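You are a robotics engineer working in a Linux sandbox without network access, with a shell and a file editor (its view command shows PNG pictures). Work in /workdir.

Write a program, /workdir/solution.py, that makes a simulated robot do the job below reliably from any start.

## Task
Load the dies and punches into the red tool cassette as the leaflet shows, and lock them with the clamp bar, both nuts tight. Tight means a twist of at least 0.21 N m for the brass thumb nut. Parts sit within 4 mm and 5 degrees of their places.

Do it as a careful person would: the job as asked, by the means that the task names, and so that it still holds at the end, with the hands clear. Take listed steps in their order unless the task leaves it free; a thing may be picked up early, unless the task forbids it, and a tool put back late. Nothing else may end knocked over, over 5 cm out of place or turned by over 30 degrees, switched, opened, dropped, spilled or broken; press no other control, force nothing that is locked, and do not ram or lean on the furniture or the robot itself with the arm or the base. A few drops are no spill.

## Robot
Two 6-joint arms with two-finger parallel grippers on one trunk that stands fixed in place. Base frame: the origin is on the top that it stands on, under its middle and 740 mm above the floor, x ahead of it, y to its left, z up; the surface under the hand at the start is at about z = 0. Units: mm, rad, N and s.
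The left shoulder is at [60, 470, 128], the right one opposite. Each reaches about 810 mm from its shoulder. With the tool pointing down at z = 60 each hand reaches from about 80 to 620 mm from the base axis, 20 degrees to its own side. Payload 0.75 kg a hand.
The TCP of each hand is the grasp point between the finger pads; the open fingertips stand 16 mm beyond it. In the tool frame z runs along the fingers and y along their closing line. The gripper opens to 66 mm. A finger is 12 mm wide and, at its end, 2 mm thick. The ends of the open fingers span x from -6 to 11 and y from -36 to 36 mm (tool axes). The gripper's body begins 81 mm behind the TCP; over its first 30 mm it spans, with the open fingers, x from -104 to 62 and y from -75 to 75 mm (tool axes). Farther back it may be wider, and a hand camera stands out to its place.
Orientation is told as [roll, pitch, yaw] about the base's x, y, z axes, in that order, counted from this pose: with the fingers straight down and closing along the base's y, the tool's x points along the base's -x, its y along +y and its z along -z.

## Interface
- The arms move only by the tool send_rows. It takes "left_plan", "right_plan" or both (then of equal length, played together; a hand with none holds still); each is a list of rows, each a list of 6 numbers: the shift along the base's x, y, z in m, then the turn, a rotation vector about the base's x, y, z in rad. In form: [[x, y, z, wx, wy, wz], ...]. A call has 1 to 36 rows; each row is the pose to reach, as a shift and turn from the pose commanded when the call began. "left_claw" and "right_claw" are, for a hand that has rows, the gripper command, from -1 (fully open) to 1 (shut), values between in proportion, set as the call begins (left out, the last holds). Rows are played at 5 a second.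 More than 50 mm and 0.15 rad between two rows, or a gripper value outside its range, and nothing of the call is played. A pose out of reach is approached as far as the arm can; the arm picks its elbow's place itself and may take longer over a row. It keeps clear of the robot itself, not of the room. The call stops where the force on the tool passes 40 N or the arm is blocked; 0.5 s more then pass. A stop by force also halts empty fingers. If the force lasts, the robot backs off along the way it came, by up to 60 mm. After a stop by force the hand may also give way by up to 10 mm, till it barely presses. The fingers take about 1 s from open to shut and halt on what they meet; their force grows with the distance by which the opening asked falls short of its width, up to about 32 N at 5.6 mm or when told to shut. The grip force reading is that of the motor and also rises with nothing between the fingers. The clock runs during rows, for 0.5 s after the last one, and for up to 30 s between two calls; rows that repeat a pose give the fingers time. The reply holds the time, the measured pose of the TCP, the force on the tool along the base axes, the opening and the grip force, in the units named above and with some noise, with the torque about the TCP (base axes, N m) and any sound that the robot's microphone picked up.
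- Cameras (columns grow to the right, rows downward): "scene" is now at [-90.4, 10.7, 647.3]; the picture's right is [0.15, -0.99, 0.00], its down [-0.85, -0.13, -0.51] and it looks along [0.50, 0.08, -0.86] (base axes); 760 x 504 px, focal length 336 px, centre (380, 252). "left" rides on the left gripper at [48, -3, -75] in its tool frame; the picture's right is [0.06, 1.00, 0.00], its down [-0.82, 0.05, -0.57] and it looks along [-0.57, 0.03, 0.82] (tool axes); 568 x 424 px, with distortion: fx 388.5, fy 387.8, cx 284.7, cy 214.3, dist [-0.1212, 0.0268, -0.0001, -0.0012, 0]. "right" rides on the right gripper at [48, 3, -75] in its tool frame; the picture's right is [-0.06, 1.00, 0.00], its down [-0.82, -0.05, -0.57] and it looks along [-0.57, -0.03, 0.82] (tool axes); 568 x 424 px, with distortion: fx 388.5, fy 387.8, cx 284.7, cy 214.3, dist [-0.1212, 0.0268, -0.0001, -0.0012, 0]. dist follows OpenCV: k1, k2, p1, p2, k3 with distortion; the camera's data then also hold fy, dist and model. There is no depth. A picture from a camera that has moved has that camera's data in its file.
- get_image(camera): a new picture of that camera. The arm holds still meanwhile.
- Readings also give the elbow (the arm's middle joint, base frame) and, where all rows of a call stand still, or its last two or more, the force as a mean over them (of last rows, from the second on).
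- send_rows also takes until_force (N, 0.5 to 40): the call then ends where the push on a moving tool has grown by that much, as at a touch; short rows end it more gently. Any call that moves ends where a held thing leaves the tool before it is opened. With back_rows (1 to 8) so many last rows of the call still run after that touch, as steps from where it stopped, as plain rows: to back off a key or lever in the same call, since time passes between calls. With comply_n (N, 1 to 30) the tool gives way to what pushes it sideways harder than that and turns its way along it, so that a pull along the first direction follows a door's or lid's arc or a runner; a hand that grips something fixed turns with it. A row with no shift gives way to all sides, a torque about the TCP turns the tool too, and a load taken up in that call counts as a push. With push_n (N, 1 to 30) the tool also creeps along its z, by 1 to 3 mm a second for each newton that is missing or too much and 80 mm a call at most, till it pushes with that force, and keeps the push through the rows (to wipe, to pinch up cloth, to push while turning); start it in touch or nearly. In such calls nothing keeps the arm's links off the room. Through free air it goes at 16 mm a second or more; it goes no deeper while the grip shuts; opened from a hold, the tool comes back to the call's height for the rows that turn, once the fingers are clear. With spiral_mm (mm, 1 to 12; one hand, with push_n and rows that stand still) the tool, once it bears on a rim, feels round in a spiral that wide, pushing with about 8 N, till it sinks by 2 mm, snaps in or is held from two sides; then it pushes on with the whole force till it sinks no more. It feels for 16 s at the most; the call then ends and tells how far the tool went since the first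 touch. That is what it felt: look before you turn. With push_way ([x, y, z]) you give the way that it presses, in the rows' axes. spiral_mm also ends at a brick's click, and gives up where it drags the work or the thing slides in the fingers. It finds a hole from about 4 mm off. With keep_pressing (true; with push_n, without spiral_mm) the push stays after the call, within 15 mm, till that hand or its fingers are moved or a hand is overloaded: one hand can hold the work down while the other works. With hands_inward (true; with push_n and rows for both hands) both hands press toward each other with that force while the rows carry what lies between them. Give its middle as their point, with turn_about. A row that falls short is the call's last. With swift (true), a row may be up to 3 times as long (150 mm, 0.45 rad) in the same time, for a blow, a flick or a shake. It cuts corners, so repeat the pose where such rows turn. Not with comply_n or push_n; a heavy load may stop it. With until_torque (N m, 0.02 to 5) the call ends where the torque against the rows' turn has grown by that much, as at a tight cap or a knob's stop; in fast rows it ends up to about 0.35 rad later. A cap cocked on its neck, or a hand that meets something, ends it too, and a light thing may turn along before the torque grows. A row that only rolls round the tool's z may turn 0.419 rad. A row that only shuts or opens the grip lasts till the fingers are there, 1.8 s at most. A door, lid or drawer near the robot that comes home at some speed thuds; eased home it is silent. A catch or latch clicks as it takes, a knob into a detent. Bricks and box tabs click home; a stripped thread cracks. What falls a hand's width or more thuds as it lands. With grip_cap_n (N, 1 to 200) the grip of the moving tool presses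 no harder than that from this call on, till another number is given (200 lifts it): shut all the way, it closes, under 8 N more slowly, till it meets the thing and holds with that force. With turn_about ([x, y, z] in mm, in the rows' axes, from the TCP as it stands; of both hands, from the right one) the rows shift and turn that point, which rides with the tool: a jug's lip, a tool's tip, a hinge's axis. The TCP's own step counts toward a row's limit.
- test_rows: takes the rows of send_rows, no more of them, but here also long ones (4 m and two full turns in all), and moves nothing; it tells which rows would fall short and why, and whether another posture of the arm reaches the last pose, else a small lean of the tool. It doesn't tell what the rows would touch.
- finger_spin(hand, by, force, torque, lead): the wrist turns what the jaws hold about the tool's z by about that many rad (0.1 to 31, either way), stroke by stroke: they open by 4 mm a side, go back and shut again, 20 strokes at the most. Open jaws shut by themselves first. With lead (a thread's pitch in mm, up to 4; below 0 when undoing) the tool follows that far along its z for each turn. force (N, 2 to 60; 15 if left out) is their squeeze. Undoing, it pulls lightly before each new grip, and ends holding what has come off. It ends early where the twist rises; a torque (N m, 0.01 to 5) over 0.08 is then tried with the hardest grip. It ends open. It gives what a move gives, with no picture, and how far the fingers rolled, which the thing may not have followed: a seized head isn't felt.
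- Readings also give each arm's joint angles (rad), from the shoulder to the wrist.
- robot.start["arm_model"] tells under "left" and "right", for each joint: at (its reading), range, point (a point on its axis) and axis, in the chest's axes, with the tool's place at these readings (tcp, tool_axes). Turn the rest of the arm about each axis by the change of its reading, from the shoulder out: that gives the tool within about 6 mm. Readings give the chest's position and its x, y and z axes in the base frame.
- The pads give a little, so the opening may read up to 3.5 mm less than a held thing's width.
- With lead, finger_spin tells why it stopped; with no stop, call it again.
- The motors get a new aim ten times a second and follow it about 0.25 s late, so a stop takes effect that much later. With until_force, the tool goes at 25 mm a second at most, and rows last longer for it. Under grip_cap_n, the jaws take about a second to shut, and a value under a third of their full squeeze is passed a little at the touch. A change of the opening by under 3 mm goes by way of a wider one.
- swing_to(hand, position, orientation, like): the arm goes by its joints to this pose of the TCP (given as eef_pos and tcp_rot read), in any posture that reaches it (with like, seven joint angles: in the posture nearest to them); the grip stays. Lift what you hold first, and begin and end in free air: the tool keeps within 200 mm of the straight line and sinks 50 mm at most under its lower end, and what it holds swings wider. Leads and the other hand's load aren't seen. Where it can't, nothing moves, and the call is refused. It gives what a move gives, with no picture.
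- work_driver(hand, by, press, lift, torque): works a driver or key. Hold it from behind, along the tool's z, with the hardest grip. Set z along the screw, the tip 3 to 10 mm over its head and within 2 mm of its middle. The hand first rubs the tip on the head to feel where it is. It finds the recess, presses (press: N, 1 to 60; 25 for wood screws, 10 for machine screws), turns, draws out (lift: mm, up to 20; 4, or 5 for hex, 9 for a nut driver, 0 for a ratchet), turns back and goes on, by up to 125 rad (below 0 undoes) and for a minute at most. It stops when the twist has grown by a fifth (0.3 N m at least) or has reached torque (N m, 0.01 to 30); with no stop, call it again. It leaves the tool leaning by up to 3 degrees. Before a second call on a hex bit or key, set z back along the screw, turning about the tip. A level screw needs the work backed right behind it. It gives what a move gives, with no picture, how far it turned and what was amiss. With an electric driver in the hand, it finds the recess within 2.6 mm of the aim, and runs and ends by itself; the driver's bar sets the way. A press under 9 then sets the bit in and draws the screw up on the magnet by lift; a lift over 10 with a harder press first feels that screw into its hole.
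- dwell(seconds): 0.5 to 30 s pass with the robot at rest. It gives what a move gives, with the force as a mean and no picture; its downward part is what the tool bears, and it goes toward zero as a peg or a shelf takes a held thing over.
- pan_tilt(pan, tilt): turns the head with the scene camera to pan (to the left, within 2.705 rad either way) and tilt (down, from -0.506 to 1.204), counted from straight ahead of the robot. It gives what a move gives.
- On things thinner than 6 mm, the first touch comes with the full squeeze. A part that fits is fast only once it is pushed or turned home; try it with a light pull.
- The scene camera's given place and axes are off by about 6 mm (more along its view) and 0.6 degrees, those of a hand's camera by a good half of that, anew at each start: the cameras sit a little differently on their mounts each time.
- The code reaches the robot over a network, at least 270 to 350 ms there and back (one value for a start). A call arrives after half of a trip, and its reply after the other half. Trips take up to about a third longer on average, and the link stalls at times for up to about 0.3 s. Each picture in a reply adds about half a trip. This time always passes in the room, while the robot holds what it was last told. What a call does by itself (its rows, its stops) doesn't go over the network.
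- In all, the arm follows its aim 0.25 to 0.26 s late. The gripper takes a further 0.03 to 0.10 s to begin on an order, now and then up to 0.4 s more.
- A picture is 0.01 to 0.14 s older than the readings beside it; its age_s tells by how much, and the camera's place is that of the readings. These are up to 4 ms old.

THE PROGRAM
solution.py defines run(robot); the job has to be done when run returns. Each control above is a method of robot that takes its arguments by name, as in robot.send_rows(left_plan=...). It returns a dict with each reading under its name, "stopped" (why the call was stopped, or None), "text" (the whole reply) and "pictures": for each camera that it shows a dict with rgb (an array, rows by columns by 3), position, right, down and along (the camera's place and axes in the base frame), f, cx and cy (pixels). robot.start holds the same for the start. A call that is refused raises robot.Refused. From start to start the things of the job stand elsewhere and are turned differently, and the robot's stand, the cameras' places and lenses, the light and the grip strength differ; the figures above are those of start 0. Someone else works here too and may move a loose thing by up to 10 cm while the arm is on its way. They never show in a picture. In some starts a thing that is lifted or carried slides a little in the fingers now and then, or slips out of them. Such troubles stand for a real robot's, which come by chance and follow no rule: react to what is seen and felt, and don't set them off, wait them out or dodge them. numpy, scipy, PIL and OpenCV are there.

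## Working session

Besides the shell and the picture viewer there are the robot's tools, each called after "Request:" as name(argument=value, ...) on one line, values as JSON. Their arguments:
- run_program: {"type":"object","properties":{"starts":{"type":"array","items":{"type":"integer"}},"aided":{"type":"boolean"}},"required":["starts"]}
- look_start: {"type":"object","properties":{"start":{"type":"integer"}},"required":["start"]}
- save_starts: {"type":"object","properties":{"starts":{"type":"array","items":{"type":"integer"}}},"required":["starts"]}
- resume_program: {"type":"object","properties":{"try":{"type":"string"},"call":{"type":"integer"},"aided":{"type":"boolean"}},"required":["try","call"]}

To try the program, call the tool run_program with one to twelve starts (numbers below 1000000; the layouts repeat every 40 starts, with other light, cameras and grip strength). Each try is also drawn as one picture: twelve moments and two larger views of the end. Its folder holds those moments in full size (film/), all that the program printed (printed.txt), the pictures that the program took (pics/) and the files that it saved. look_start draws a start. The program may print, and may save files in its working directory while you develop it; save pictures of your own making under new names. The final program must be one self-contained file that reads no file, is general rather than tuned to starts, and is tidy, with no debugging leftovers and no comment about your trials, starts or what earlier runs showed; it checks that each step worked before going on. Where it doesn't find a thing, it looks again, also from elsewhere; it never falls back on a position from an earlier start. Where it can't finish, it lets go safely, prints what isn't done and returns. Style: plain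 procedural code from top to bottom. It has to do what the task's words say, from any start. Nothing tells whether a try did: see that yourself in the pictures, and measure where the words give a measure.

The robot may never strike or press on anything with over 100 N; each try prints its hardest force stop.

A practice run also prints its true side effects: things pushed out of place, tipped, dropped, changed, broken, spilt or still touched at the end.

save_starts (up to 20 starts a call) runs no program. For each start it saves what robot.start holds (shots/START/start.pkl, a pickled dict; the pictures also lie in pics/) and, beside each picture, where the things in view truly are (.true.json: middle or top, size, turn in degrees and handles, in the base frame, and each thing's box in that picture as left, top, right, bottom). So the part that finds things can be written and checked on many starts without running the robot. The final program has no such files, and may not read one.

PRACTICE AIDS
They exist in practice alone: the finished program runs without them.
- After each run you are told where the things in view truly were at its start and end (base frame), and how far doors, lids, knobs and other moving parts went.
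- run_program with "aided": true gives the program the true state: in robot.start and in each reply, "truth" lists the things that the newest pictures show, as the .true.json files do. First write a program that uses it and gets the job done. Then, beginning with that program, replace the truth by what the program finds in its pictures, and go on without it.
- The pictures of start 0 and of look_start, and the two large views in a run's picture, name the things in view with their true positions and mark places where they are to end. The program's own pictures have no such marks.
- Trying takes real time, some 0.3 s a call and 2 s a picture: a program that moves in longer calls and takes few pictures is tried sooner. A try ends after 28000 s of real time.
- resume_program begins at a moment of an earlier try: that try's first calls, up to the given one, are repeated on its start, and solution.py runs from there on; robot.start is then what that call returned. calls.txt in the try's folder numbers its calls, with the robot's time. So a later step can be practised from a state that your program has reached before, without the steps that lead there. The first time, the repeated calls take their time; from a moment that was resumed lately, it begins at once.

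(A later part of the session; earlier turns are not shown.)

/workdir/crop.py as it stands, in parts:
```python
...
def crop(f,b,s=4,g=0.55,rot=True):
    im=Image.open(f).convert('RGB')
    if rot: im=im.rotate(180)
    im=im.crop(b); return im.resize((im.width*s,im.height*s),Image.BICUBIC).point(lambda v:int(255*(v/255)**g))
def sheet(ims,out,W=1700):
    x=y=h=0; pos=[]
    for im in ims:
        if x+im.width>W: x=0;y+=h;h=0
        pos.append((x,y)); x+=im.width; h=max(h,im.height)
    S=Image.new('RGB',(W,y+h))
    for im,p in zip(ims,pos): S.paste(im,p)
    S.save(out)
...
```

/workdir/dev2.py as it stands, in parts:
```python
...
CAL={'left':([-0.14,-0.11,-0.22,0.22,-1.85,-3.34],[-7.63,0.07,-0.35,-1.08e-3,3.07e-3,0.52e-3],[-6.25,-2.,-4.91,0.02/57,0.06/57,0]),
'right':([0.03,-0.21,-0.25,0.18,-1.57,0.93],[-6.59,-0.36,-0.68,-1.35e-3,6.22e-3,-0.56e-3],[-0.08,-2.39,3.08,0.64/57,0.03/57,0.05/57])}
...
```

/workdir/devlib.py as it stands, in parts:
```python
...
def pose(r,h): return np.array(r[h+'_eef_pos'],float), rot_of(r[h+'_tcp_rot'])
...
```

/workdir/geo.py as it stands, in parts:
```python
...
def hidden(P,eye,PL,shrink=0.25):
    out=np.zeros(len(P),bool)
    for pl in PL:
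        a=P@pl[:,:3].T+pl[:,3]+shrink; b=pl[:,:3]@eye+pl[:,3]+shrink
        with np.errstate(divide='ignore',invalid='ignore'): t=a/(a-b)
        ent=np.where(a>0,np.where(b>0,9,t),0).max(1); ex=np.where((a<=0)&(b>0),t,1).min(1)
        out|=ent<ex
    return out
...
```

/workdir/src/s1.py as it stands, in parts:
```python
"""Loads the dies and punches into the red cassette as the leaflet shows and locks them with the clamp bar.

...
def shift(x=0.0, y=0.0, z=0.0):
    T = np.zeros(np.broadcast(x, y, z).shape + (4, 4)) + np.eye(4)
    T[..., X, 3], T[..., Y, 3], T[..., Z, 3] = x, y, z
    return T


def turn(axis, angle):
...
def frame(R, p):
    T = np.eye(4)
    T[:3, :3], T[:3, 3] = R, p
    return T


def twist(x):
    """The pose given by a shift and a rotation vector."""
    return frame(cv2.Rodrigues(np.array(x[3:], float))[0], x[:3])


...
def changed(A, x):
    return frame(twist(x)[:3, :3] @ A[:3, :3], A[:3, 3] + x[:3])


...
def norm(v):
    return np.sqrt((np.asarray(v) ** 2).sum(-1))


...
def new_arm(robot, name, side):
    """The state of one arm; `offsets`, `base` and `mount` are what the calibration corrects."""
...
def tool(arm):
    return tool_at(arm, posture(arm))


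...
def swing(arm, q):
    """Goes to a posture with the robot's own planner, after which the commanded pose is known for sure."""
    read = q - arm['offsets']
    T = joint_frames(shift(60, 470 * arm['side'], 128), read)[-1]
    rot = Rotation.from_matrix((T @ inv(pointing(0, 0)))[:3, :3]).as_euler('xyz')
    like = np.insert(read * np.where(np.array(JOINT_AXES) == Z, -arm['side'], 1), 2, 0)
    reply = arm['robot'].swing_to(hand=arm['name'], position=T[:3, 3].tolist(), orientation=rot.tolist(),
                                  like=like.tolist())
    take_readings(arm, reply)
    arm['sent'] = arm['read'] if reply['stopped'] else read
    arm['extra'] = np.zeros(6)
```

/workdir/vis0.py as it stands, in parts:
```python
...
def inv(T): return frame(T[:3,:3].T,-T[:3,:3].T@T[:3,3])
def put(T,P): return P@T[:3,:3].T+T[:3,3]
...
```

View /workdir/pics/a.png

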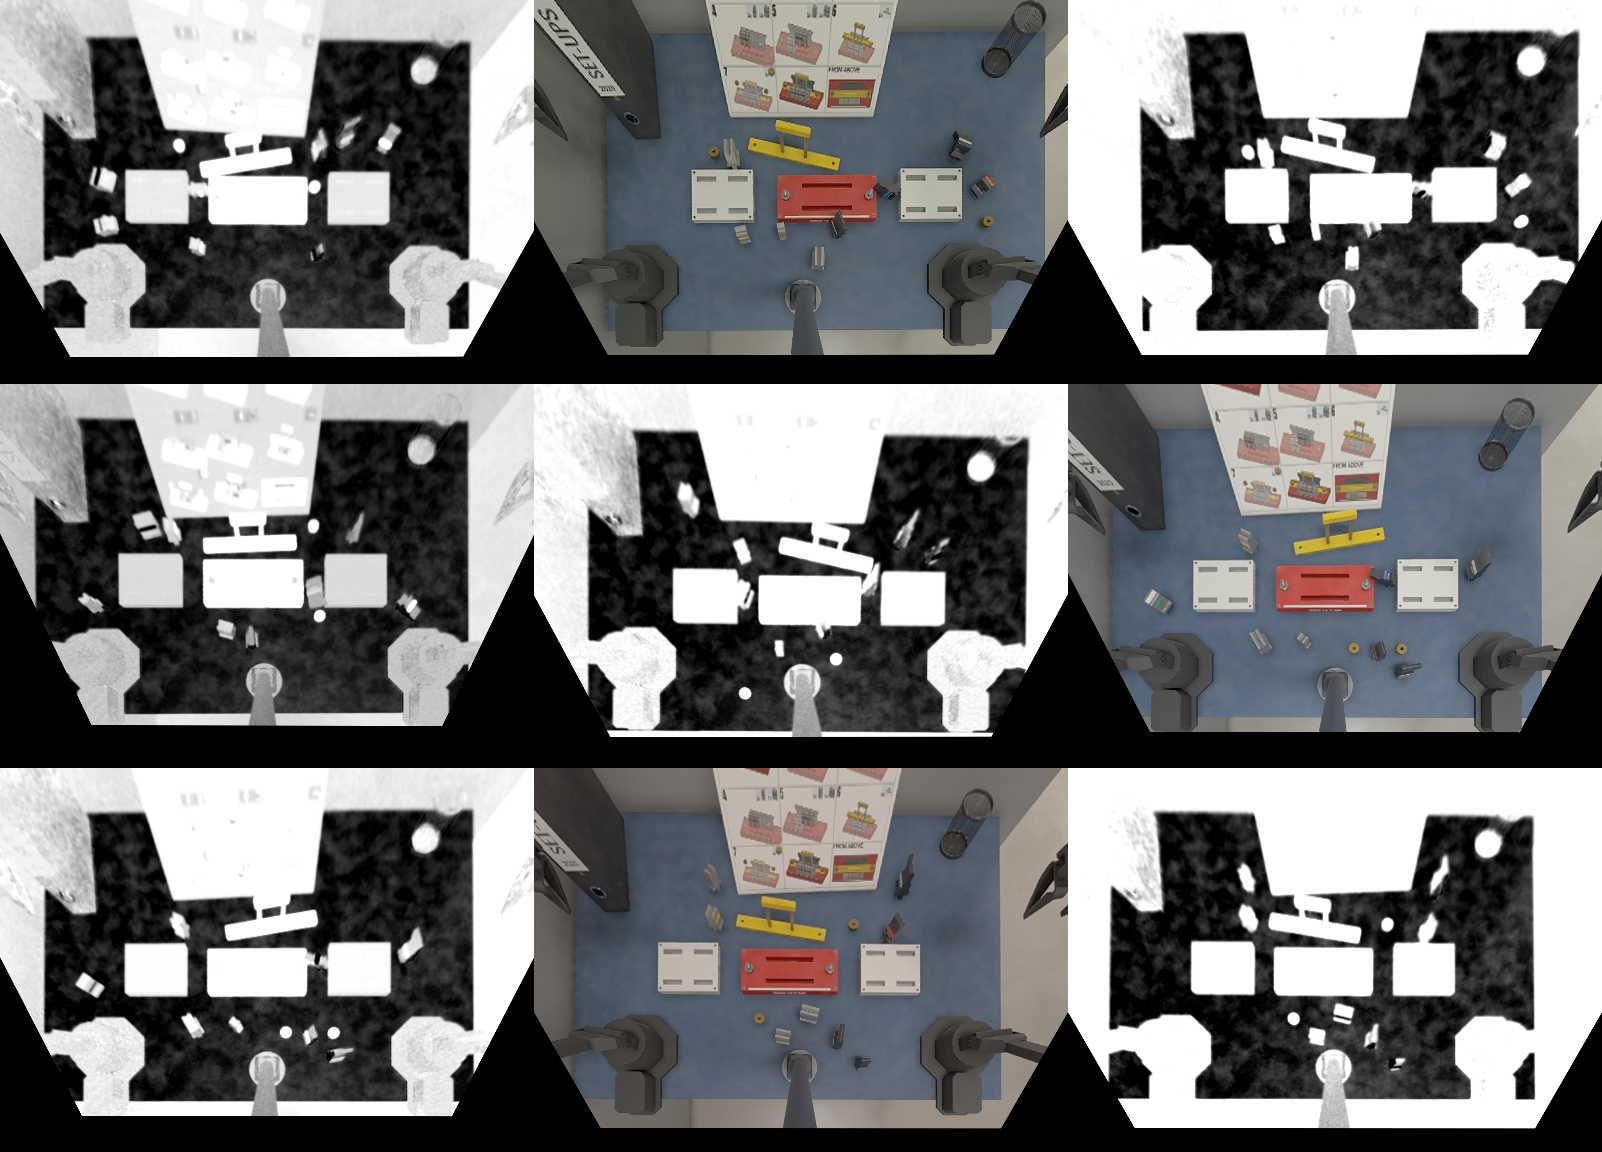

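```bash
cd /workdir; cat > src/s2.py <<'EOF'
# ---------------------------------------------------------------------------------------------- shapes

CASSETTE_TOP, RACK_TOP, SEAT, SLOT_X, SLOT_END, STUD_Y, STUD_TOP = 23.6, 19.3, 9.7, 31.9, 70.8, 118.0, 51.6
BAR_SEAT, NUT_ON_STUD, NUT_SEAT = 31.5, 47.6, 40.1
COLOURS = ['red', 'orange', 'yellow', 'green', 'blue', 'white']
OUTLINE = 8
SHAPES = {}


def box(x0, x1, y0, y1, z0, z1):
    return np.array([(x, y, z) for z in (z0, z1) for x, y in ((x0, y0), (x1, y0), (x1, y1), (x0, y1))], float)


def rim(x, y, z, radius, corners=24):
    a = np.arange(corners) * 2 * np.pi / corners
    return np.c_[x + radius * np.cos(a), y + radius * np.sin(a), np.full(corners, z)]


def cylinder(x, y, z0, z1, radius):
    return np.r_[rim(x, y, z0, radius, 12), rim(x, y, z1, radius, 12)]


def loop(points):
    return [(a, b, np.zeros(3)) for a, b in zip(points, np.roll(points, -1, 0))]


def prism_edges(corners):
    low, high = np.split(np.array(corners, float), 2)
    return loop(low) + loop(high) + [(a, b, np.zeros(3)) for a, b in zip(low, high)]


def round_edges(x, y, z0, z1, radius):
    """The upper rim of a cylinder, and lines on its side that count only where they are its outline."""
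    return loop(rim(x, y, z1, radius)) + [(a, a + [0, 0, z1 - z0], n)
                                          for a, n in zip(rim(x, y, z0, radius), rim(0, 0, 0, 1))]


def hull_shape(solids):
    """A shape made of convex solids, each given by its corners."""
    planes = [np.unique(ConvexHull(s).equations.round(4), axis=0) for s in solids]
    corners = np.concatenate(solids)
    centre = (corners.min(0) + corners.max(0)) / 2
    return dict(planes=np.array([np.resize(p, (max(map(len, planes)), 4)) for p in planes], np.float32),
                solids=solids, corners=corners, centre=centre, radius=norm(corners - centre).max())


def make_shape(solids, edges, colour=None, band=None, spacing=2.5):
    """Adds sample points on the edges and faces; the colour covers all faces, or the sides within the band."""
    shape, random = hull_shape(solids), np.random.default_rng(0)
    samples = []
    for a, b, normal in edges:
        count = max(int(round(norm(b - a) / spacing)), 1)
        samples += [np.r_[a + (b - a) * (i + 0.5) / count, (b - a) / count, normal, -1] for i in range(count)]
    for solid in solids:
        hull = ConvexHull(solid)
        a, b, c = solid[hull.simplices].transpose(1, 0, 2)
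        area = norm(np.cross(b - a, c - a)) / 2
        count = int(area.sum() / (3 * spacing ** 2))
        for i in np.searchsorted(np.cumsum(area) / area.sum(), (np.arange(count) + 0.5) / count):
            p, normal = random.dirichlet([1, 1, 1]) @ [a[i], b[i], c[i]], hull.equations[i, :3]
            painted = colour and (band is None or band[0] + 1 < p[Z] < band[1] - 1 and abs(normal[Y]) > 0.9)
            if distance_to(shape, p[None] + 0.1 * normal)[0] > 0:
                samples.append(np.r_[p, 0, 0, 0, normal, OUTLINE + 1 + COLOURS.index(colour) if painted else OUTLINE])
    samples = np.array(samples)
    shape.update(points=samples[:, :3], along=samples[:, 3:6], normals=samples[:, 6:9],
                 clue=samples[:, 9].astype(int), spacing=spacing, colour=colour)
    return shape


def distance_to(shape, points):
    planes = shape['planes']
    return (planes[..., :3] @ points.T.astype(np.float32) + planes[..., 3:]).max(1).min(0)


def hidden_by(shape, points, eye, skin=0.25):
    """Which points the shape covers as seen from the eye, all in the shape's frame."""
    planes = shape['planes']
    near = planes[..., :3] @ points.T.astype(np.float32) + planes[..., 3:] + skin
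    far = (planes[..., :3] @ eye.astype(np.float32) + planes[..., 3])[..., None] + skin
    with np.errstate(divide='ignore', invalid='ignore'):
        crossing = near / (near - far)
    enters = np.where(near > 0, np.where(far > 0, 9, crossing), 0).max(1)
    leaves = np.where((near <= 0) & (far > 0), crossing, 1).min(1)
    return (enters < leaves).any(0)


def tool_shape(family, length, colour, ear=0.0):
    """A die or punch: x along its length, y across its profile, z up from the bottom of its tang."""
    half = length / 2 - 0.25

    def both_sides(profile):
        return profile + [(-y, z) for y, z in profile[::-1] if y > 0]

    def prism(profile):
        return np.array([(x, y, z) for x in (-half, half) for y, z in profile])

    tang, flange = [(5.05, 0), (6.45, 1.4), (6.45, 13.9)], [(17.85, 13.9), (17.85, 21.8)]
    solids = [prism(both_sides(tang)), prism(both_sides(flange)), box(-half, half, -5, 5, 5, 50)]
    if family == 'die':
        body = [(13, 21.8), (13, 57), (11.2, 58.8), (6, 58.8), (0, 51.9)]
        solids += [prism(body + [(0, 21.8)]) * [1, side, 1] for side in (1, -1)]
    else:
        body = [(13, 21.8), (13, 43.1), (6.9, 53.7), (6.9, 73.65), (0.9, 80.5)]
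        solids += [prism(both_sides(body[:3])), prism(both_sides(body[2:]))]
    back, front = np.split(prism(both_sides(tang + flange + body)), 2)
    front[front[:, Z] > 70, X] += ear
    edges = loop(back) + [(a, b, np.zeros(3)) for a, b in zip(back, front)]
    if ear:
        slope = np.array([(half, 6.9, 57.9), (half + ear, 6.9, 71.4)])
        front = np.r_[front[:8], slope, front[8:12], slope[::-1] * [1, -1, 1], front[12:]]
        solids.append(np.r_[front[8:16], front[8:16] * [0, 1, 1]])
    edges += loop(front) + [(np.array([-half, y, z]), np.array([half, y, z]), np.zeros(3))
                            for y in (-13, 13) for z in (34.8, 43)[:2 if family == 'die' else 1]]
    shape = make_shape(solids, edges, colour, (34.8, 43))
    shape.update(family=family, length=2 * half, ear=ear, mass=length * (0.011 if family == 'die' else 0.0125),
                 weight_at=np.array([0, 0, 31.0 if family == 'die' else 36.0]))
    lying = turn(X, np.radians(98 if family == 'die' else 102))
    shape['rests'] = [np.eye(4), lying, turn(Y, -np.pi / 2)] + ([inv(lying), turn(Y, 1.34)] if ear else [])
    return shape


def build_shapes():
    for length, colour in ((40, 'green'), (20, 'red'), (50, 'blue'), (30, 'yellow')):
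        SHAPES[colour + ' die'] = tool_shape('die', length, colour)
    for length, colour in ((35, 'orange'), (25, 'blue')):
        SHAPES[colour + ' punch'] = tool_shape('punch', length, colour)
    SHAPES['ear punch'] = tool_shape('punch', 40, None, ear=11.75)

    solids = [box(-135, 135, -17.55, 17.55, 0, 7.5), box(-44.2, 44.2, -7.65, 7.65, 79.3, 92)]
    edges = prism_edges(solids[0]) + prism_edges(solids[1])
    for side in (-1, 1):
        solids.append(cylinder(34 * side, 0, 7.5, 79.3, 4.9))
        edges += loop(rim(STUD_Y * side, 0, 7.5, 4.7, 12)) + round_edges(34 * side, 0, 7.5, 79.3, 4.9)[24:]
    SHAPES['clamp bar'] = dict(make_shape(solids, edges, 'yellow', spacing=4), family='bar', mass=0.35,
                               weight_at=np.array([0, 0, 20.0]), rests=[np.eye(4), turn(X, np.radians(96))])

    edges = (round_edges(0, 0, 5.75, 16.7, 14.85) + round_edges(0, 0, 0, 5.75, 8.9) + loop(rim(0, 0, 5.75, 14.85))
             + loop(rim(0, 0, 0, 8.9)) + loop(rim(0, 0, 16.7, 5.05, 12)))
    solids = [cylinder(0, 0, 5.75, 16.7, 14.85), cylinder(0, 0, 0, 5.75, 8.9)]
    SHAPES['nut'] = dict(make_shape(solids, edges, 'yellow'), family='nut', mass=0.06,
                         weight_at=np.array([0, 0, 10.0]), rests=[np.eye(4), turn(X, np.pi)])

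    top = CASSETTE_TOP
    solids = [box(-61.7, 61.7, -141.75, 141.75, 0, top)]
    edges = prism_edges(solids[0]) + loop(box(-59.15, -54, -119.8, 119.8, top, top)[:4])
    for side in (-1, 1):
        y = STUD_Y * side
        solids += [cylinder(0, y, top, BAR_SEAT, 11.9), cylinder(0, y, top, STUD_TOP, 4)]
        edges += loop(box(SLOT_X * side - 6.9, SLOT_X * side + 6.9, -SLOT_END, SLOT_END, top, top)[:4])
        edges += round_edges(0, y, top, BAR_SEAT, 11.9) + round_edges(0, y, BAR_SEAT, STUD_TOP, 4)
    SHAPES['cassette'] = make_shape(solids, edges, 'red', spacing=5)

    solids = [box(-71.85, 71.85, -87.85, 87.85, 0, RACK_TOP)]
    edges = prism_edges(solids[0])
    for x, y in ((-45, -45), (-45, 45), (45, -45), (45, 45)):
        edges += loop(box(x - 7.6, x + 7.6, y - 28, y + 28, RACK_TOP, RACK_TOP)[:4])
    SHAPES['rack'] = make_shape(solids, edges, 'white', spacing=5)

    for side in (-1, 1):
        outline = np.array([(-23.2, 5.8, -40.2), (-2.3, 0, 16.2), (7.6, 0, 15.7), (7.6, 1.9, 15.7), (14, 14.9, -15.2)])
        edges = [(a, b, np.zeros(3)) for a, b in zip(outline[[0, 1, 3]] * [1, side, 1], outline[[1, 2, 4]] * [1, side, 1])]
        cover = np.array([(-3, -0.5, 17.5), (9, -0.5, 17.5), (-3, 3, 17.5), (9.5, 3, 17.5), (-31, 7, -58), (-31, 28, -58),
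                          (19, 17, -15), (19, 2.5, -15), (31, 26, -38), (31, 5, -38), (31, 7, -58), (31, 28, -58)])
        SHAPES['finger', side] = dict(make_shape([outline * [1, side, 1]], edges, spacing=1.2), see_through=True)
        SHAPES['finger cover', side] = hull_shape([cover * [1, side, 1]])
    SHAPES['rail'] = hull_shape([box(-22, 22, -75, 75, -100, -62)])
    SHAPES['pole'] = hull_shape([cylinder(0, 0, 0, 50, 55), cylinder(0, 0, 0, 115, 36), cylinder(0, 0, 0, 520, 23)])
    SHAPES['arm base'] = hull_shape([cylinder(0, 0, 0, 25, 120), cylinder(0, 0, 0, 165, 80),
                                     box(-195, 0, -55, 55, 0, 85)])


def new_thing(kind, T):
    return dict(kind=kind, shape=SHAPES[kind], T=T)


def centre_of(thing):
    return put(thing['T'], thing['shape']['centre'])


EOF
cat > src/s3.py <<'EOF'
# ---------------------------------------------------------------------------------------------- vision

HUES = np.radians([-150, 178, 150, 62, 3])
ON_TABLE = np.array([12, 12, 0.4, 0.004, 0.004, 0.3])
ANY_WAY = np.array([12, 12, 8, 0.25, 0.25, 0.3])


def new_view(picture, T=None):
    """A picture without lens distortion, its edge strengths and its colours."""
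    image, f, c = picture['rgb'].astype(np.float32), picture['f'], np.array([picture['cx'], picture['cy']])
    valid = np.ones(image.shape[:2], np.float32)
    if 'dist' in picture:
        K = np.array([[f, 0, c[0]], [0, picture['fy'], c[1]], [0, 0, 1]])
        c = np.array([310.0, 230.0])
        maps = cv2.initUndistortRectifyMap(K, np.array(picture['dist']), np.diag([-1.0, -1, 1]),
                                           np.array([[f, 0, c[0]], [0, f, c[1]], [0, 0, 1]]), (620, 460), cv2.CV_32F)
        image = cv2.remap(image, *maps, cv2.INTER_CUBIC, borderMode=cv2.BORDER_REPLICATE).clip(0, 255)
        valid = cv2.remap(valid, *maps, cv2.INTER_NEAREST)
    if T is None:
        u, _, v = np.linalg.svd(np.c_[picture['right'], picture['down'], picture['along']])
        T = frame(u @ v, picture['position'])
    valid = cv2.erode(valid, np.ones((7, 7)), borderValue=0) > 0
    return dict(image=image.round().astype(np.uint8), valid=valid, f=f, c=c, T=T, covers=[])


def developed(view):
    """Adds what is worked out from the pixels; only the views in use carry it."""
    if 'edges' in view:
        return view
    smooth = cv2.GaussianBlur(view['image'].astype(np.float32), (0, 0), 0.7)
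    gx, gy = (cv2.Scharr(np.sqrt(smooth + 8), cv2.CV_32F, *order) / 32 for order in ((1, 0), (0, 1)))
    edges = cv2.merge([(gx * gx).sum(2), (gx * gy).sum(2), (gy * gy).sum(2)])
    noise = np.percentile((edges[..., 0] + edges[..., 2])[view['valid']][::7], 40)
    r, g, b = cv2.split(np.log(smooth + 4))
    blueness, greenness, light = b - r, g - (r + b) / 2, (r + g + b) / 3
    table = view['valid'] & (blueness > 0.25) & (blueness < 0.75) & (np.abs(greenness) < 0.08) & (light > 3.2)
    blue, bright = (np.median(blueness[table]), np.median(light[table])) if table.mean() > 0.04 else (0.42, 4)
    other = np.maximum.reduce([(0.9 - blueness / blue) / 0.3, (blueness / blue - 1.35) / 0.4,
                               (np.abs(greenness) - 0.06) / 0.1, (bright - light - 0.45) / 0.45]).clip(0, 1)
    hue, strength = np.arctan2(1.15 * greenness, blueness), np.hypot(1.15 * greenness, blueness)
    colours = [np.exp((np.cos(hue - h) - 1) / 0.08) * ((strength - least) / 0.2).clip(0, 1)
               for h, least in zip(HUES, (0.25, 0.3, 0.25, 0.12, 1.25 * blue))]
    colours.append(((light - bright - 0.3) / 0.3).clip(0, 1) * (strength < 0.3))
    view.update(edges=edges / (5 * noise + 0.0015), areas=(255 * np.array([other] + colours)).astype(np.uint8))
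    return view


def project(view, points, T=None):
    Q = put(inv(view['T'] if T is None else T), points)
    return Q[..., :2] / np.maximum(Q[..., 2:], 1) * view['f'] + view['c']


def pixels(image, uv):
    """Row and column of the pixels nearest to uv, kept inside the picture."""
    return (np.clip(np.rint(uv[..., 1]), 0, image.shape[0] - 1).astype(int),
            np.clip(np.rint(uv[..., 0]), 0, image.shape[1] - 1).astype(int))


def on_level(view, uv, z):
    ray = np.r_[(uv - view['c']) / view['f'], 1] @ view['T'][:3, :3].T
    return view['T'][:3, 3] + ray * (z - view['T'][Z, 3]) / ray[Z]


def silhouette(view, things, margin=0):
    """The pixels that things cover; what lies behind the camera is cut off."""
    mask = np.zeros(view['valid'].shape, np.uint8)
    for thing in things:
        for solid in thing['shape']['solids']:
            Q = put(inv(view['T']) @ thing['T'], solid)
            front, back = Q[Q[:, Z] > 3], Q[Q[:, Z] <= 3]
            if len(front):
                share = (front[:, None, Z:] - 3) / (front[:, None, Z:] - back[:, Z:])
                Q = np.r_[front, (front[:, None] + share * (back - front[:, None])).reshape(-1, 3)]
                uv = (Q[:, :2] / Q[:, 2:] * view['f'] + view['c']).clip(-30000, 30000)
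                cv2.fillConvexPoly(mask, cv2.convexHull(np.rint(uv).astype(np.int32)), 1)
    return cv2.dilate(mask, np.ones((2 * margin + 1,) * 2)) > 0


def facing(shape, toward):
    """Weights of the sample points for unit directions toward the eye, before any is hidden."""
    slant = (shape['normals'] * toward).sum(-1)
    length = norm(np.cross(shape['along'], toward))
    outline = np.abs(slant) * norm(shape['along']) <= 0.131 * length
    return np.where(shape['clue'] < 0, outline * length / shape['spacing'], slant.clip(0))


def in_sight(view, shape, M, others):
    """Weights of a shape's sample points at the pose M in the camera; those that are not seen get none."""
    eye = inv(M)[:3, 3]
    toward = eye - shape['points']
    Q = put(M, shape['points'])
    uv = Q[:, :2] / np.maximum(Q[:, 2:], 1) * view['f'] + view['c']
    fineness = np.minimum(shape['spacing'] * view['f'] / np.maximum(Q[:, Z], 1) / 3, 1)
    weights = facing(shape, toward / norm(toward)[:, None]) * view['valid'][pixels(view['valid'], uv)] * (Q[:, Z] > 20)
    weights *= np.where(shape['clue'] < 0, fineness, fineness ** 2)
    if shape.get('see_through'):
        return weights * (shape['clue'] < 0)
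    middle = put(M, shape['centre'])
    for other, N in [(shape, M)] + [(o['shape'], inv(view['T']) @ o['T']) for o in others + view['covers']]:
        place = put(N, other['centre'])
        nearest = middle * np.clip(place @ middle / (middle @ middle), 0, 1)
        if norm(place - nearest) < shape['radius'] + other['radius']:
            seen = np.flatnonzero(weights)
            weights[seen[hidden_by(other, put(inv(N), Q[seen]), inv(N)[:3, 3])]] = 0
    return weights


def match_edges(view, shape, M, chosen, width):
    """For edge points: the offset (px) to the picture's edges, how well they are borne out, and the slope of
    the offset against a shift and turn of the shape about its origin, in camera axes."""
    Q, along = put(M, shape['points'][chosen]), shape['along'][chosen] @ M[:3, :3].T
    ray = Q[:, :2] / Q[:, 2:]
    tangent = along[:, :2] - ray * along[:, 2:]
    normal = np.c_[-tangent[:, 1], tangent[:, 0]] / (norm(tangent)[:, None] + 1e-9)
    step = 0.75
    offsets = np.arange(-int(2.6 * width / step) - 2, int(2.6 * width / step) + 3) * step
    uv = ((ray * view['f'] + view['c'])[:, None] + offsets[:, None] * normal[:, None]).astype(np.float32)
    tensor = cv2.remap(developed(view)['edges'], uv, None, cv2.INTER_CUBIC)
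    across = (tensor @ np.c_[normal[:, 0] ** 2, 2 * normal.prod(1), normal[:, 1] ** 2][..., None])[..., 0].clip(0)
    total = (tensor[..., 0] + tensor[..., 2]).clip(0)[:, 1:-1]
    a, b, c = np.sqrt(across[:, :-2]), np.sqrt(across[:, 1:-1]), np.sqrt(across[:, 2:])
    place = offsets[1:-1] + step * (0.5 * (a - c) / np.minimum(a - 2 * b + c, -1e-6)).clip(-0.5, 0.5)
    votes = ((b > a) & (b >= c)) * (b * b / (b * b + 1 + 5 * (total - b * b).clip(0))) * np.exp(-0.5 * (place / width) ** 2)
    support = votes.sum(1)
    slope = np.c_[normal, -(normal * ray).sum(1)] * view['f'] / Q[:, 2:]
    return ((votes * place).sum(1) / (support + 1e-9), support.clip(0, 1),
            np.c_[slope, np.cross(Q - M[:3, 3], slope)])


def adjust(links, poses_at, spread, widths, x=None, drift=None, slack=0.35):
    """Fits parameters x to the pictures.  Each link is (view, shape, things that may hide it); poses_at(x) gives
    the pose of each link's shape in its camera, from which it may drift by about `slack` mm on its own."""
    x = np.zeros(len(spread)) if x is None else x.copy()
    drift = np.zeros((len(links), 6)) if drift is None else drift.copy()
    stiffness = np.diag((slack * np.array([1, 1, 1.5, 0.006, 0.006, 0.006])) ** -2.0)
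    for count, width in enumerate(widths):
        poses = poses_at(x)
        if count % 4 == 0:
            moved = np.array([poses_at(x + step) for step in np.eye(len(x)) * 1e-5])
            spin = moved[..., :3, :3] @ np.swapaxes(poses[:, :3, :3], 1, 2)
            slopes = np.concatenate([(moved - poses)[..., :3, 3], spin[..., [2, 0, 1], [1, 2, 0]]], -1) / 1e-5
            weights = [in_sight(view, shape, changed(M, d), others) * (shape['clue'] < 0)
                       for (view, shape, others), M, d in zip(links, poses, drift)]
        A, g, kept = np.diag(spread ** -2.0), -x / spread ** 2, []
        for i, (view, shape, _) in enumerate(links):
            chosen, H, b, J = np.flatnonzero(weights[i] > 0.1), np.zeros((6, 6)), np.zeros(6), slopes[:, i].T
            if len(chosen):
                offset, support, slope = match_edges(view, shape, changed(poses[i], drift[i]), chosen, width)
                weighted = slope.T * weights[i][chosen] * support / (support + 0.15) / (2 * width ** 2)
                H = weighted @ slope
                b = weighted @ offset * 1.3 + H @ drift[i]
            K = inv(H + stiffness)
            A += J.T @ (H - H @ K @ H) @ J
            g += J.T @ (b - H @ K @ b)
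            kept.append((K, H @ J, b))
        step = np.linalg.solve(A, g)
        x += step
        drift = np.array([K @ (b - HJ @ step) for K, HJ, b in kept])
    return x, [changed(M, d) for M, d in zip(poses_at(x), drift)], inv(A)


def agreement(view, shape, M, others):
    """Weight seen and weight borne out, for the edges, the area and the colour of a shape."""
    weights, clue = in_sight(view, shape, M, others), shape['clue']
    borne = np.zeros(len(weights))
    chosen = np.flatnonzero((weights > 0) & (clue < 0))
    if len(chosen):
        size = 0.3 * view['f'] / norm(put(M, shape['centre']))
        borne[chosen] = match_edges(view, shape, M, chosen, np.hypot(0.7, size))[1]
    chosen = np.flatnonzero((weights > 0) & (clue >= 0))
    where = pixels(view['valid'], project(view, shape['points'][chosen], inv(M)))
    borne[chosen] = developed(view)['areas'][(clue[chosen] - OUTLINE, *where)] / 255
    return np.array([(weights[part].sum(), weights[part] @ borne[part])
                     for part in (clue < 0, clue == OUTLINE, clue > OUTLINE)])


def fit(thing, views, others, spread, widths=(4, 3, 2, 1.5, 1, 0.8, 0.8)):
    """The thing moved to where it suits the views best, with its score and the share of its edges borne out."""
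    shape, cameras = thing['shape'], inv(np.array([view['T'] for view in views]))
    middle = thing['T'] @ shift(*shape['centre'])

    def pose_at(x):
        return changed(middle, x) @ shift(*-shape['centre'])

    x, poses, doubt = adjust([(view, shape, others) for view in views], lambda x: cameras @ pose_at(x), spread, widths)
    seen, borne = sum(agreement(view, shape, M, others) for view, M in zip(views, poses)).T
    score = (borne - seen * [0.3, 0.45, 0.3]) @ [1, 0.8, 3 if shape.get('family') in ('die', 'punch') else 0.8]
    return dict(thing, T=pose_at(x), score=score, seen=seen[0], shares=borne / (seen + 1e-6), doubt=doubt)


def clue_maps(view, known, reach):
    """Evidence at half size for edges of eight directions within `reach` px, for area and for each colour.
    Where known things are seen, only colours and what cannot be their own edges count."""
    edges, taken = developed(view)['edges'], silhouette(view, known, 2)
    usable = view['valid'] & ~silhouette(view, view['covers'], 2)
    size = 2 * int(reach / 2) + 1
    maps = []
    for a in np.arange(8) * np.pi / 8:
        across = edges @ np.float32([np.cos(a) ** 2, np.sin(2 * a), np.sin(a) ** 2])
        strength = across / (across + 1 + 5 * (edges[..., 0] + edges[..., 2] - across))
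        maps.append(cv2.GaussianBlur(cv2.dilate(strength, np.ones((size, size))), (0, 0), reach / 2) - 0.45)
    areas = view['areas'] / np.float32(255)
    maps += [(areas[0] - 0.45) * 0.8 * ~taken] + [(colour - 0.25) * 2 * ~taken for colour in areas[1:]]
    return np.array([(m * usable)[::2, ::2] for m in maps], np.float32)


def clue_of(shape, chosen, M):
    """For sample points at the pose M in the camera, the clue map that speaks for each."""
    Q, along = put(M, shape['points'][chosen]), shape['along'][chosen] @ M[:3, :3].T
    tangent = along[:, :2] - Q[:, :2] / Q[:, 2:] * along[:, 2:]
    direction = np.rint(np.arctan2(tangent[:, 0], -tangent[:, 1]) * 8 / np.pi).astype(int) % 8
    return np.where(shape['clue'][chosen] < 0, direction, shape['clue'][chosen])


def sphere_points(count):
    z, a = 1 - (2 * np.arange(count) + 1) / count, np.arange(count) * np.pi * (3 - 5 ** 0.5)
    return np.c_[np.sqrt(1 - z * z) * np.cos(a), np.sqrt(1 - z * z) * np.sin(a), z]


DIRECTIONS = sphere_points(400)


def seen_along(shape, direction):
    """Every other sample point that is seen from about this direction, and its weight."""
    index = int(np.argmax(DIRECTIONS @ direction))
    table = shape.setdefault('table', {})
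    if index not in table:
        weights = facing(shape, DIRECTIONS[index])
        weights[1::2] = 0
        chosen = np.flatnonzero(weights > 0.25)
        chosen = chosen[~hidden_by(shape, shape['points'][chosen], shape['centre'] + 400 * DIRECTIONS[index])]
        table[index] = chosen, weights[chosen].astype(np.float32)
    return table[index]


def attitudes(shape, any_way):
    """Turns in which a shape may rest on a flat top, or else turns of all sorts."""
    tilts = shape['rests']
    if any_way:
        ups = sphere_points(150)
        ups = ups[ups[:, X] >= 0] if not shape.get('ear') else ups
        tilts = [turn(Y, -np.arccos(z)) @ turn(Z, -np.arctan2(y, x)) for x, y, z in ups]
    step = 6 if shape['family'] == 'bar' else 15 if any_way else 10
    found = []
    for tilt in tilts:
        level = abs(tilt[Z, Z]) > 0.999 and not shape.get('ear')
        span = (step if shape['family'] == 'nut' else 180) if level else 360
        found += list(turn(Z, np.radians(np.arange(0, span, step))) @ tilt)
    return found


def search(kinds, spot, views, known, floors, any_way=False):
    """The best-fitting things of these kinds within about 30 mm of a spot, best first."""
    radius = max(SHAPES[kind]['radius'] for kind in kinds)
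    cell = 3.0 if radius < 100 else 5.0
    play, half = 11, 12 + int(radius / cell) + 1
    levels = np.arange(int((max(floors) + min(2 * radius, 160)) / cell) + 2)
    z, x, y = np.meshgrid(levels, *[np.arange(-half, half + 1)] * 2, indexing='ij')
    grid = np.stack([x, y, z], -1) * cell + [*spot[:2], 0]
    volumes = []
    for view in views:
        scale = view['f'] / norm(view['T'][:3, 3] - spot)
        maps = clue_maps(view, known, max(0.7 * cell * scale, 1.5)) * min(scale, 1)
        volume = maps[(slice(None), *pixels(maps[0], project(view, grid) / 2))]
        volumes.append(sliding_window_view(volume, (2 * play + 1,) * 2, (2, 3)))
    guesses = []
    for kind in kinds:
        shape = SHAPES[kind]
        for R, floor in ((R, floor) for R in attitudes(shape, any_way) for floor in floors):
            T = shift(*spot[:2] - put(R, shape['centre'])[:2], floor - put(R, shape['corners'])[:, Z].min()) @ R
            score = 0
            for view, volume in zip(views, volumes):
                M = inv(view['T']) @ T
                chosen, weights = seen_along(shape, inv(M)[:3, 3] - shape['centre'])
                x, y, z = np.rint((put(T, shape['points'][chosen]) - [*spot[:2], 0]) / cell).astype(int).T
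                windows = volume[clue_of(shape, chosen, M), z.clip(0, levels[-1]), x + half - play, y + half - play]
                score = score + weights @ windows.reshape(len(chosen), -1)
            best = np.array(divmod(int(score.argmax()), 2 * play + 1)) - play
            guesses.append((score.max(), new_thing(kind, shift(*best * cell) @ T)))
    picked = []
    for _, guess in sorted(guesses, key=lambda g: -g[0])[:400]:
        same = [p for p in picked if p['kind'] == guess['kind']]
        if len(picked) < 16 and len(same) < (8 if any_way else 5) and all(apart(guess, p) > 9 for p in same):
            picked.append(guess)
    spread = ANY_WAY if any_way else ON_TABLE
    return sorted((fit(guess, views, known, spread) for guess in picked), key=lambda thing: -thing['score'])


def twins(shape):
    """The turns that leave a shape looking the same."""
    count = 1 if shape.get('ear') else 24 if shape['family'] == 'nut' else 2
    return turn(Z, np.arange(count) * 2 * np.pi / count)


def apart(a, b):
    """How far the corners of a thing lie, at the most, from those of the same thing at another pose."""
    corners = a['shape']['corners']
    return norm(put(a['T'] @ twins(a['shape']), corners) - put(b['T'], corners)).max(1).min()


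EOF
cat > build.sh <<'EOF'
#!/bin/bash
cd /workdir; cat src/s[0-9].py > main.py
EOF
chmod +x build.sh; ./build.sh
cat > dv.py <<'EOF'
"""dev helpers: drawing, truth"""
from main import *
import main,pickle,time
from PIL import Image
from crop import sheet
np.set_printoptions(precision=2,suppress=True,linewidth=180)
def draw(view,things,others=None,s=1,covers=True,box=None,col=(0,255,0)):
    im=(255*(view['image']/255.)**.6).astype(np.uint8)
    if covers and view['covers']:
        m=silhouette(view,view['covers']).astype(np.uint8); im[(m-cv2.erode(m,np.ones((3,3))))>0]=(255,0,255)
    im=cv2.resize(im,None,fx=s,fy=s,interpolation=cv2.INTER_CUBIC)
    for t in things:
        if 'points' not in t['shape']: continue
        w=in_sight(view,t['shape'],inv(view['T'])@t['T'],[o for o in (others or things) if o is not t and 'see_through' not in o['shape']]); k=(w>0)&(t['shape']['clue']<0)
        uv=(project(view,put(t['T'],t['shape']['points'][k]))+.5)*s-.5; im[pixels(im,uv)]=col
    I=Image.fromarray(im)
    return I.crop([int(v*s) for v in box]) if box is not None else I
def around(view,p,r=60):
    u=project(view,np.array(p,float)); k=r*view['f']/norm(view['T'][:3,3]-p); return (u[0]-k,u[1]-k,u[0]+k,u[1]+k),k
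def patch(view,things,p,r=60,size=260):
    b,k=around(view,p,r); s=max(1,int(round(size/2/k))); return draw(view,things,s=min(s,5),box=b).resize((size,size))
KIND={'green-banded die':'green die','red-banded die':'red die','blue-banded die':'blue die','yellow-banded die':'yellow die','ear punch':'ear punch','orange-banded punch':'orange punch','blue-banded punch':'blue punch','clamp bar':'clamp bar','brass thumb nut':'nut'}
def desc(t):
    T=t['T']; return '%-12s c=%s tilt %5.1f yaw %6.1f'%(t['kind'],centre_of(t).round(1),np.degrees(np.arccos(np.clip(T[2,2],-1,1))),np.degrees(np.arctan2(T[1,0],T[0,0])))+(' score %.0f seen %.0f sh %s'%(t['score'],t['seen'],t['shares']) if 'score' in t else '')
EOF
cat > t1.py <<'EOF'
from dv import *
import dev2
t0=time.time(); build_shapes(); print(time.time()-t0,{k:(len(s.get('points',[])),s['planes'].shape) for k,s in SHAPES.items()})
ims=[]
for f,idx in (('runs/006_start0/log.pkl',(3,4,5,6,7,8)),('runs/008_start0/log.pkl',(1,2,4,5)),('runs/014_start21/log.pkl',(9,10))):
    L=pickle.load(open(f,'rb')); P=[]
    for n,k,o in L:
        if 'clock' in o: last=o
        if n=='get_image' and k['camera']=='left': P.append((last,o['pictures']['left']))
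    for i in idx:
        last,p=P[i]
        class R: start=last
        a=new_arm(R,'left',1)
        if '014' not in f:
            c=dev2.CAL['left']; a['offsets']=np.radians(c[0])*[-1,1,1,-1,1,-1]; a['base']=twist(np.array(c[1]))@a['base']; a['mount']=a['mount']@twist(np.array(c[2]))
        T=tool(a); V=new_view(p,T@a['mount'])
        V['covers']=[new_thing(('finger cover',s),T@shift(y=s*a['opening']/2)) for s in (1,-1)]+[new_thing('rail',T)]
        th=[new_thing('cassette',shift(290.2,29.8)),new_thing('rack',shift(300.2,329.8))]+[new_thing(('finger',s),T@shift(y=s*a['opening']/2)) for s in (1,-1)]
        ims.append(draw(V,th).resize((465,345)))
sheet(ims,'pics/a.png',1860)
EOF
python3 t1.py
```

```text
0.45778942108154297 {'green die': (1121, (5, 8, 4)), 'red die': (729, (5, 8, 4)), 'blue die': (1312, (5, 8, 4)), 'yellow die': (929, (5, 8, 4)), 'orange punch': (1089, (5, 8, 4)), 'blue punch': (892, (5, 8, 4)), 'ear punch': (1299, (6, 9, 4)), 'clamp bar': (2007, (4, 14, 4)), 'nut': (437, (2, 14, 4)), 'cassette': (2170, (5, 14, 4)), 'rack': (1221, (1, 6, 4)), ('finger', -1): (581, (1, 6, 4)), ('finger cover', -1): (0, (1, 16, 4)), ('finger', 1): (581, (1, 6, 4)), ('finger cover', 1): (0, (1, 16, 4)), 'rail': (0, (1, 6, 4)), 'pole': (0, (3, 14, 4)), 'arm base': (0, (3, 14, 4))}
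```

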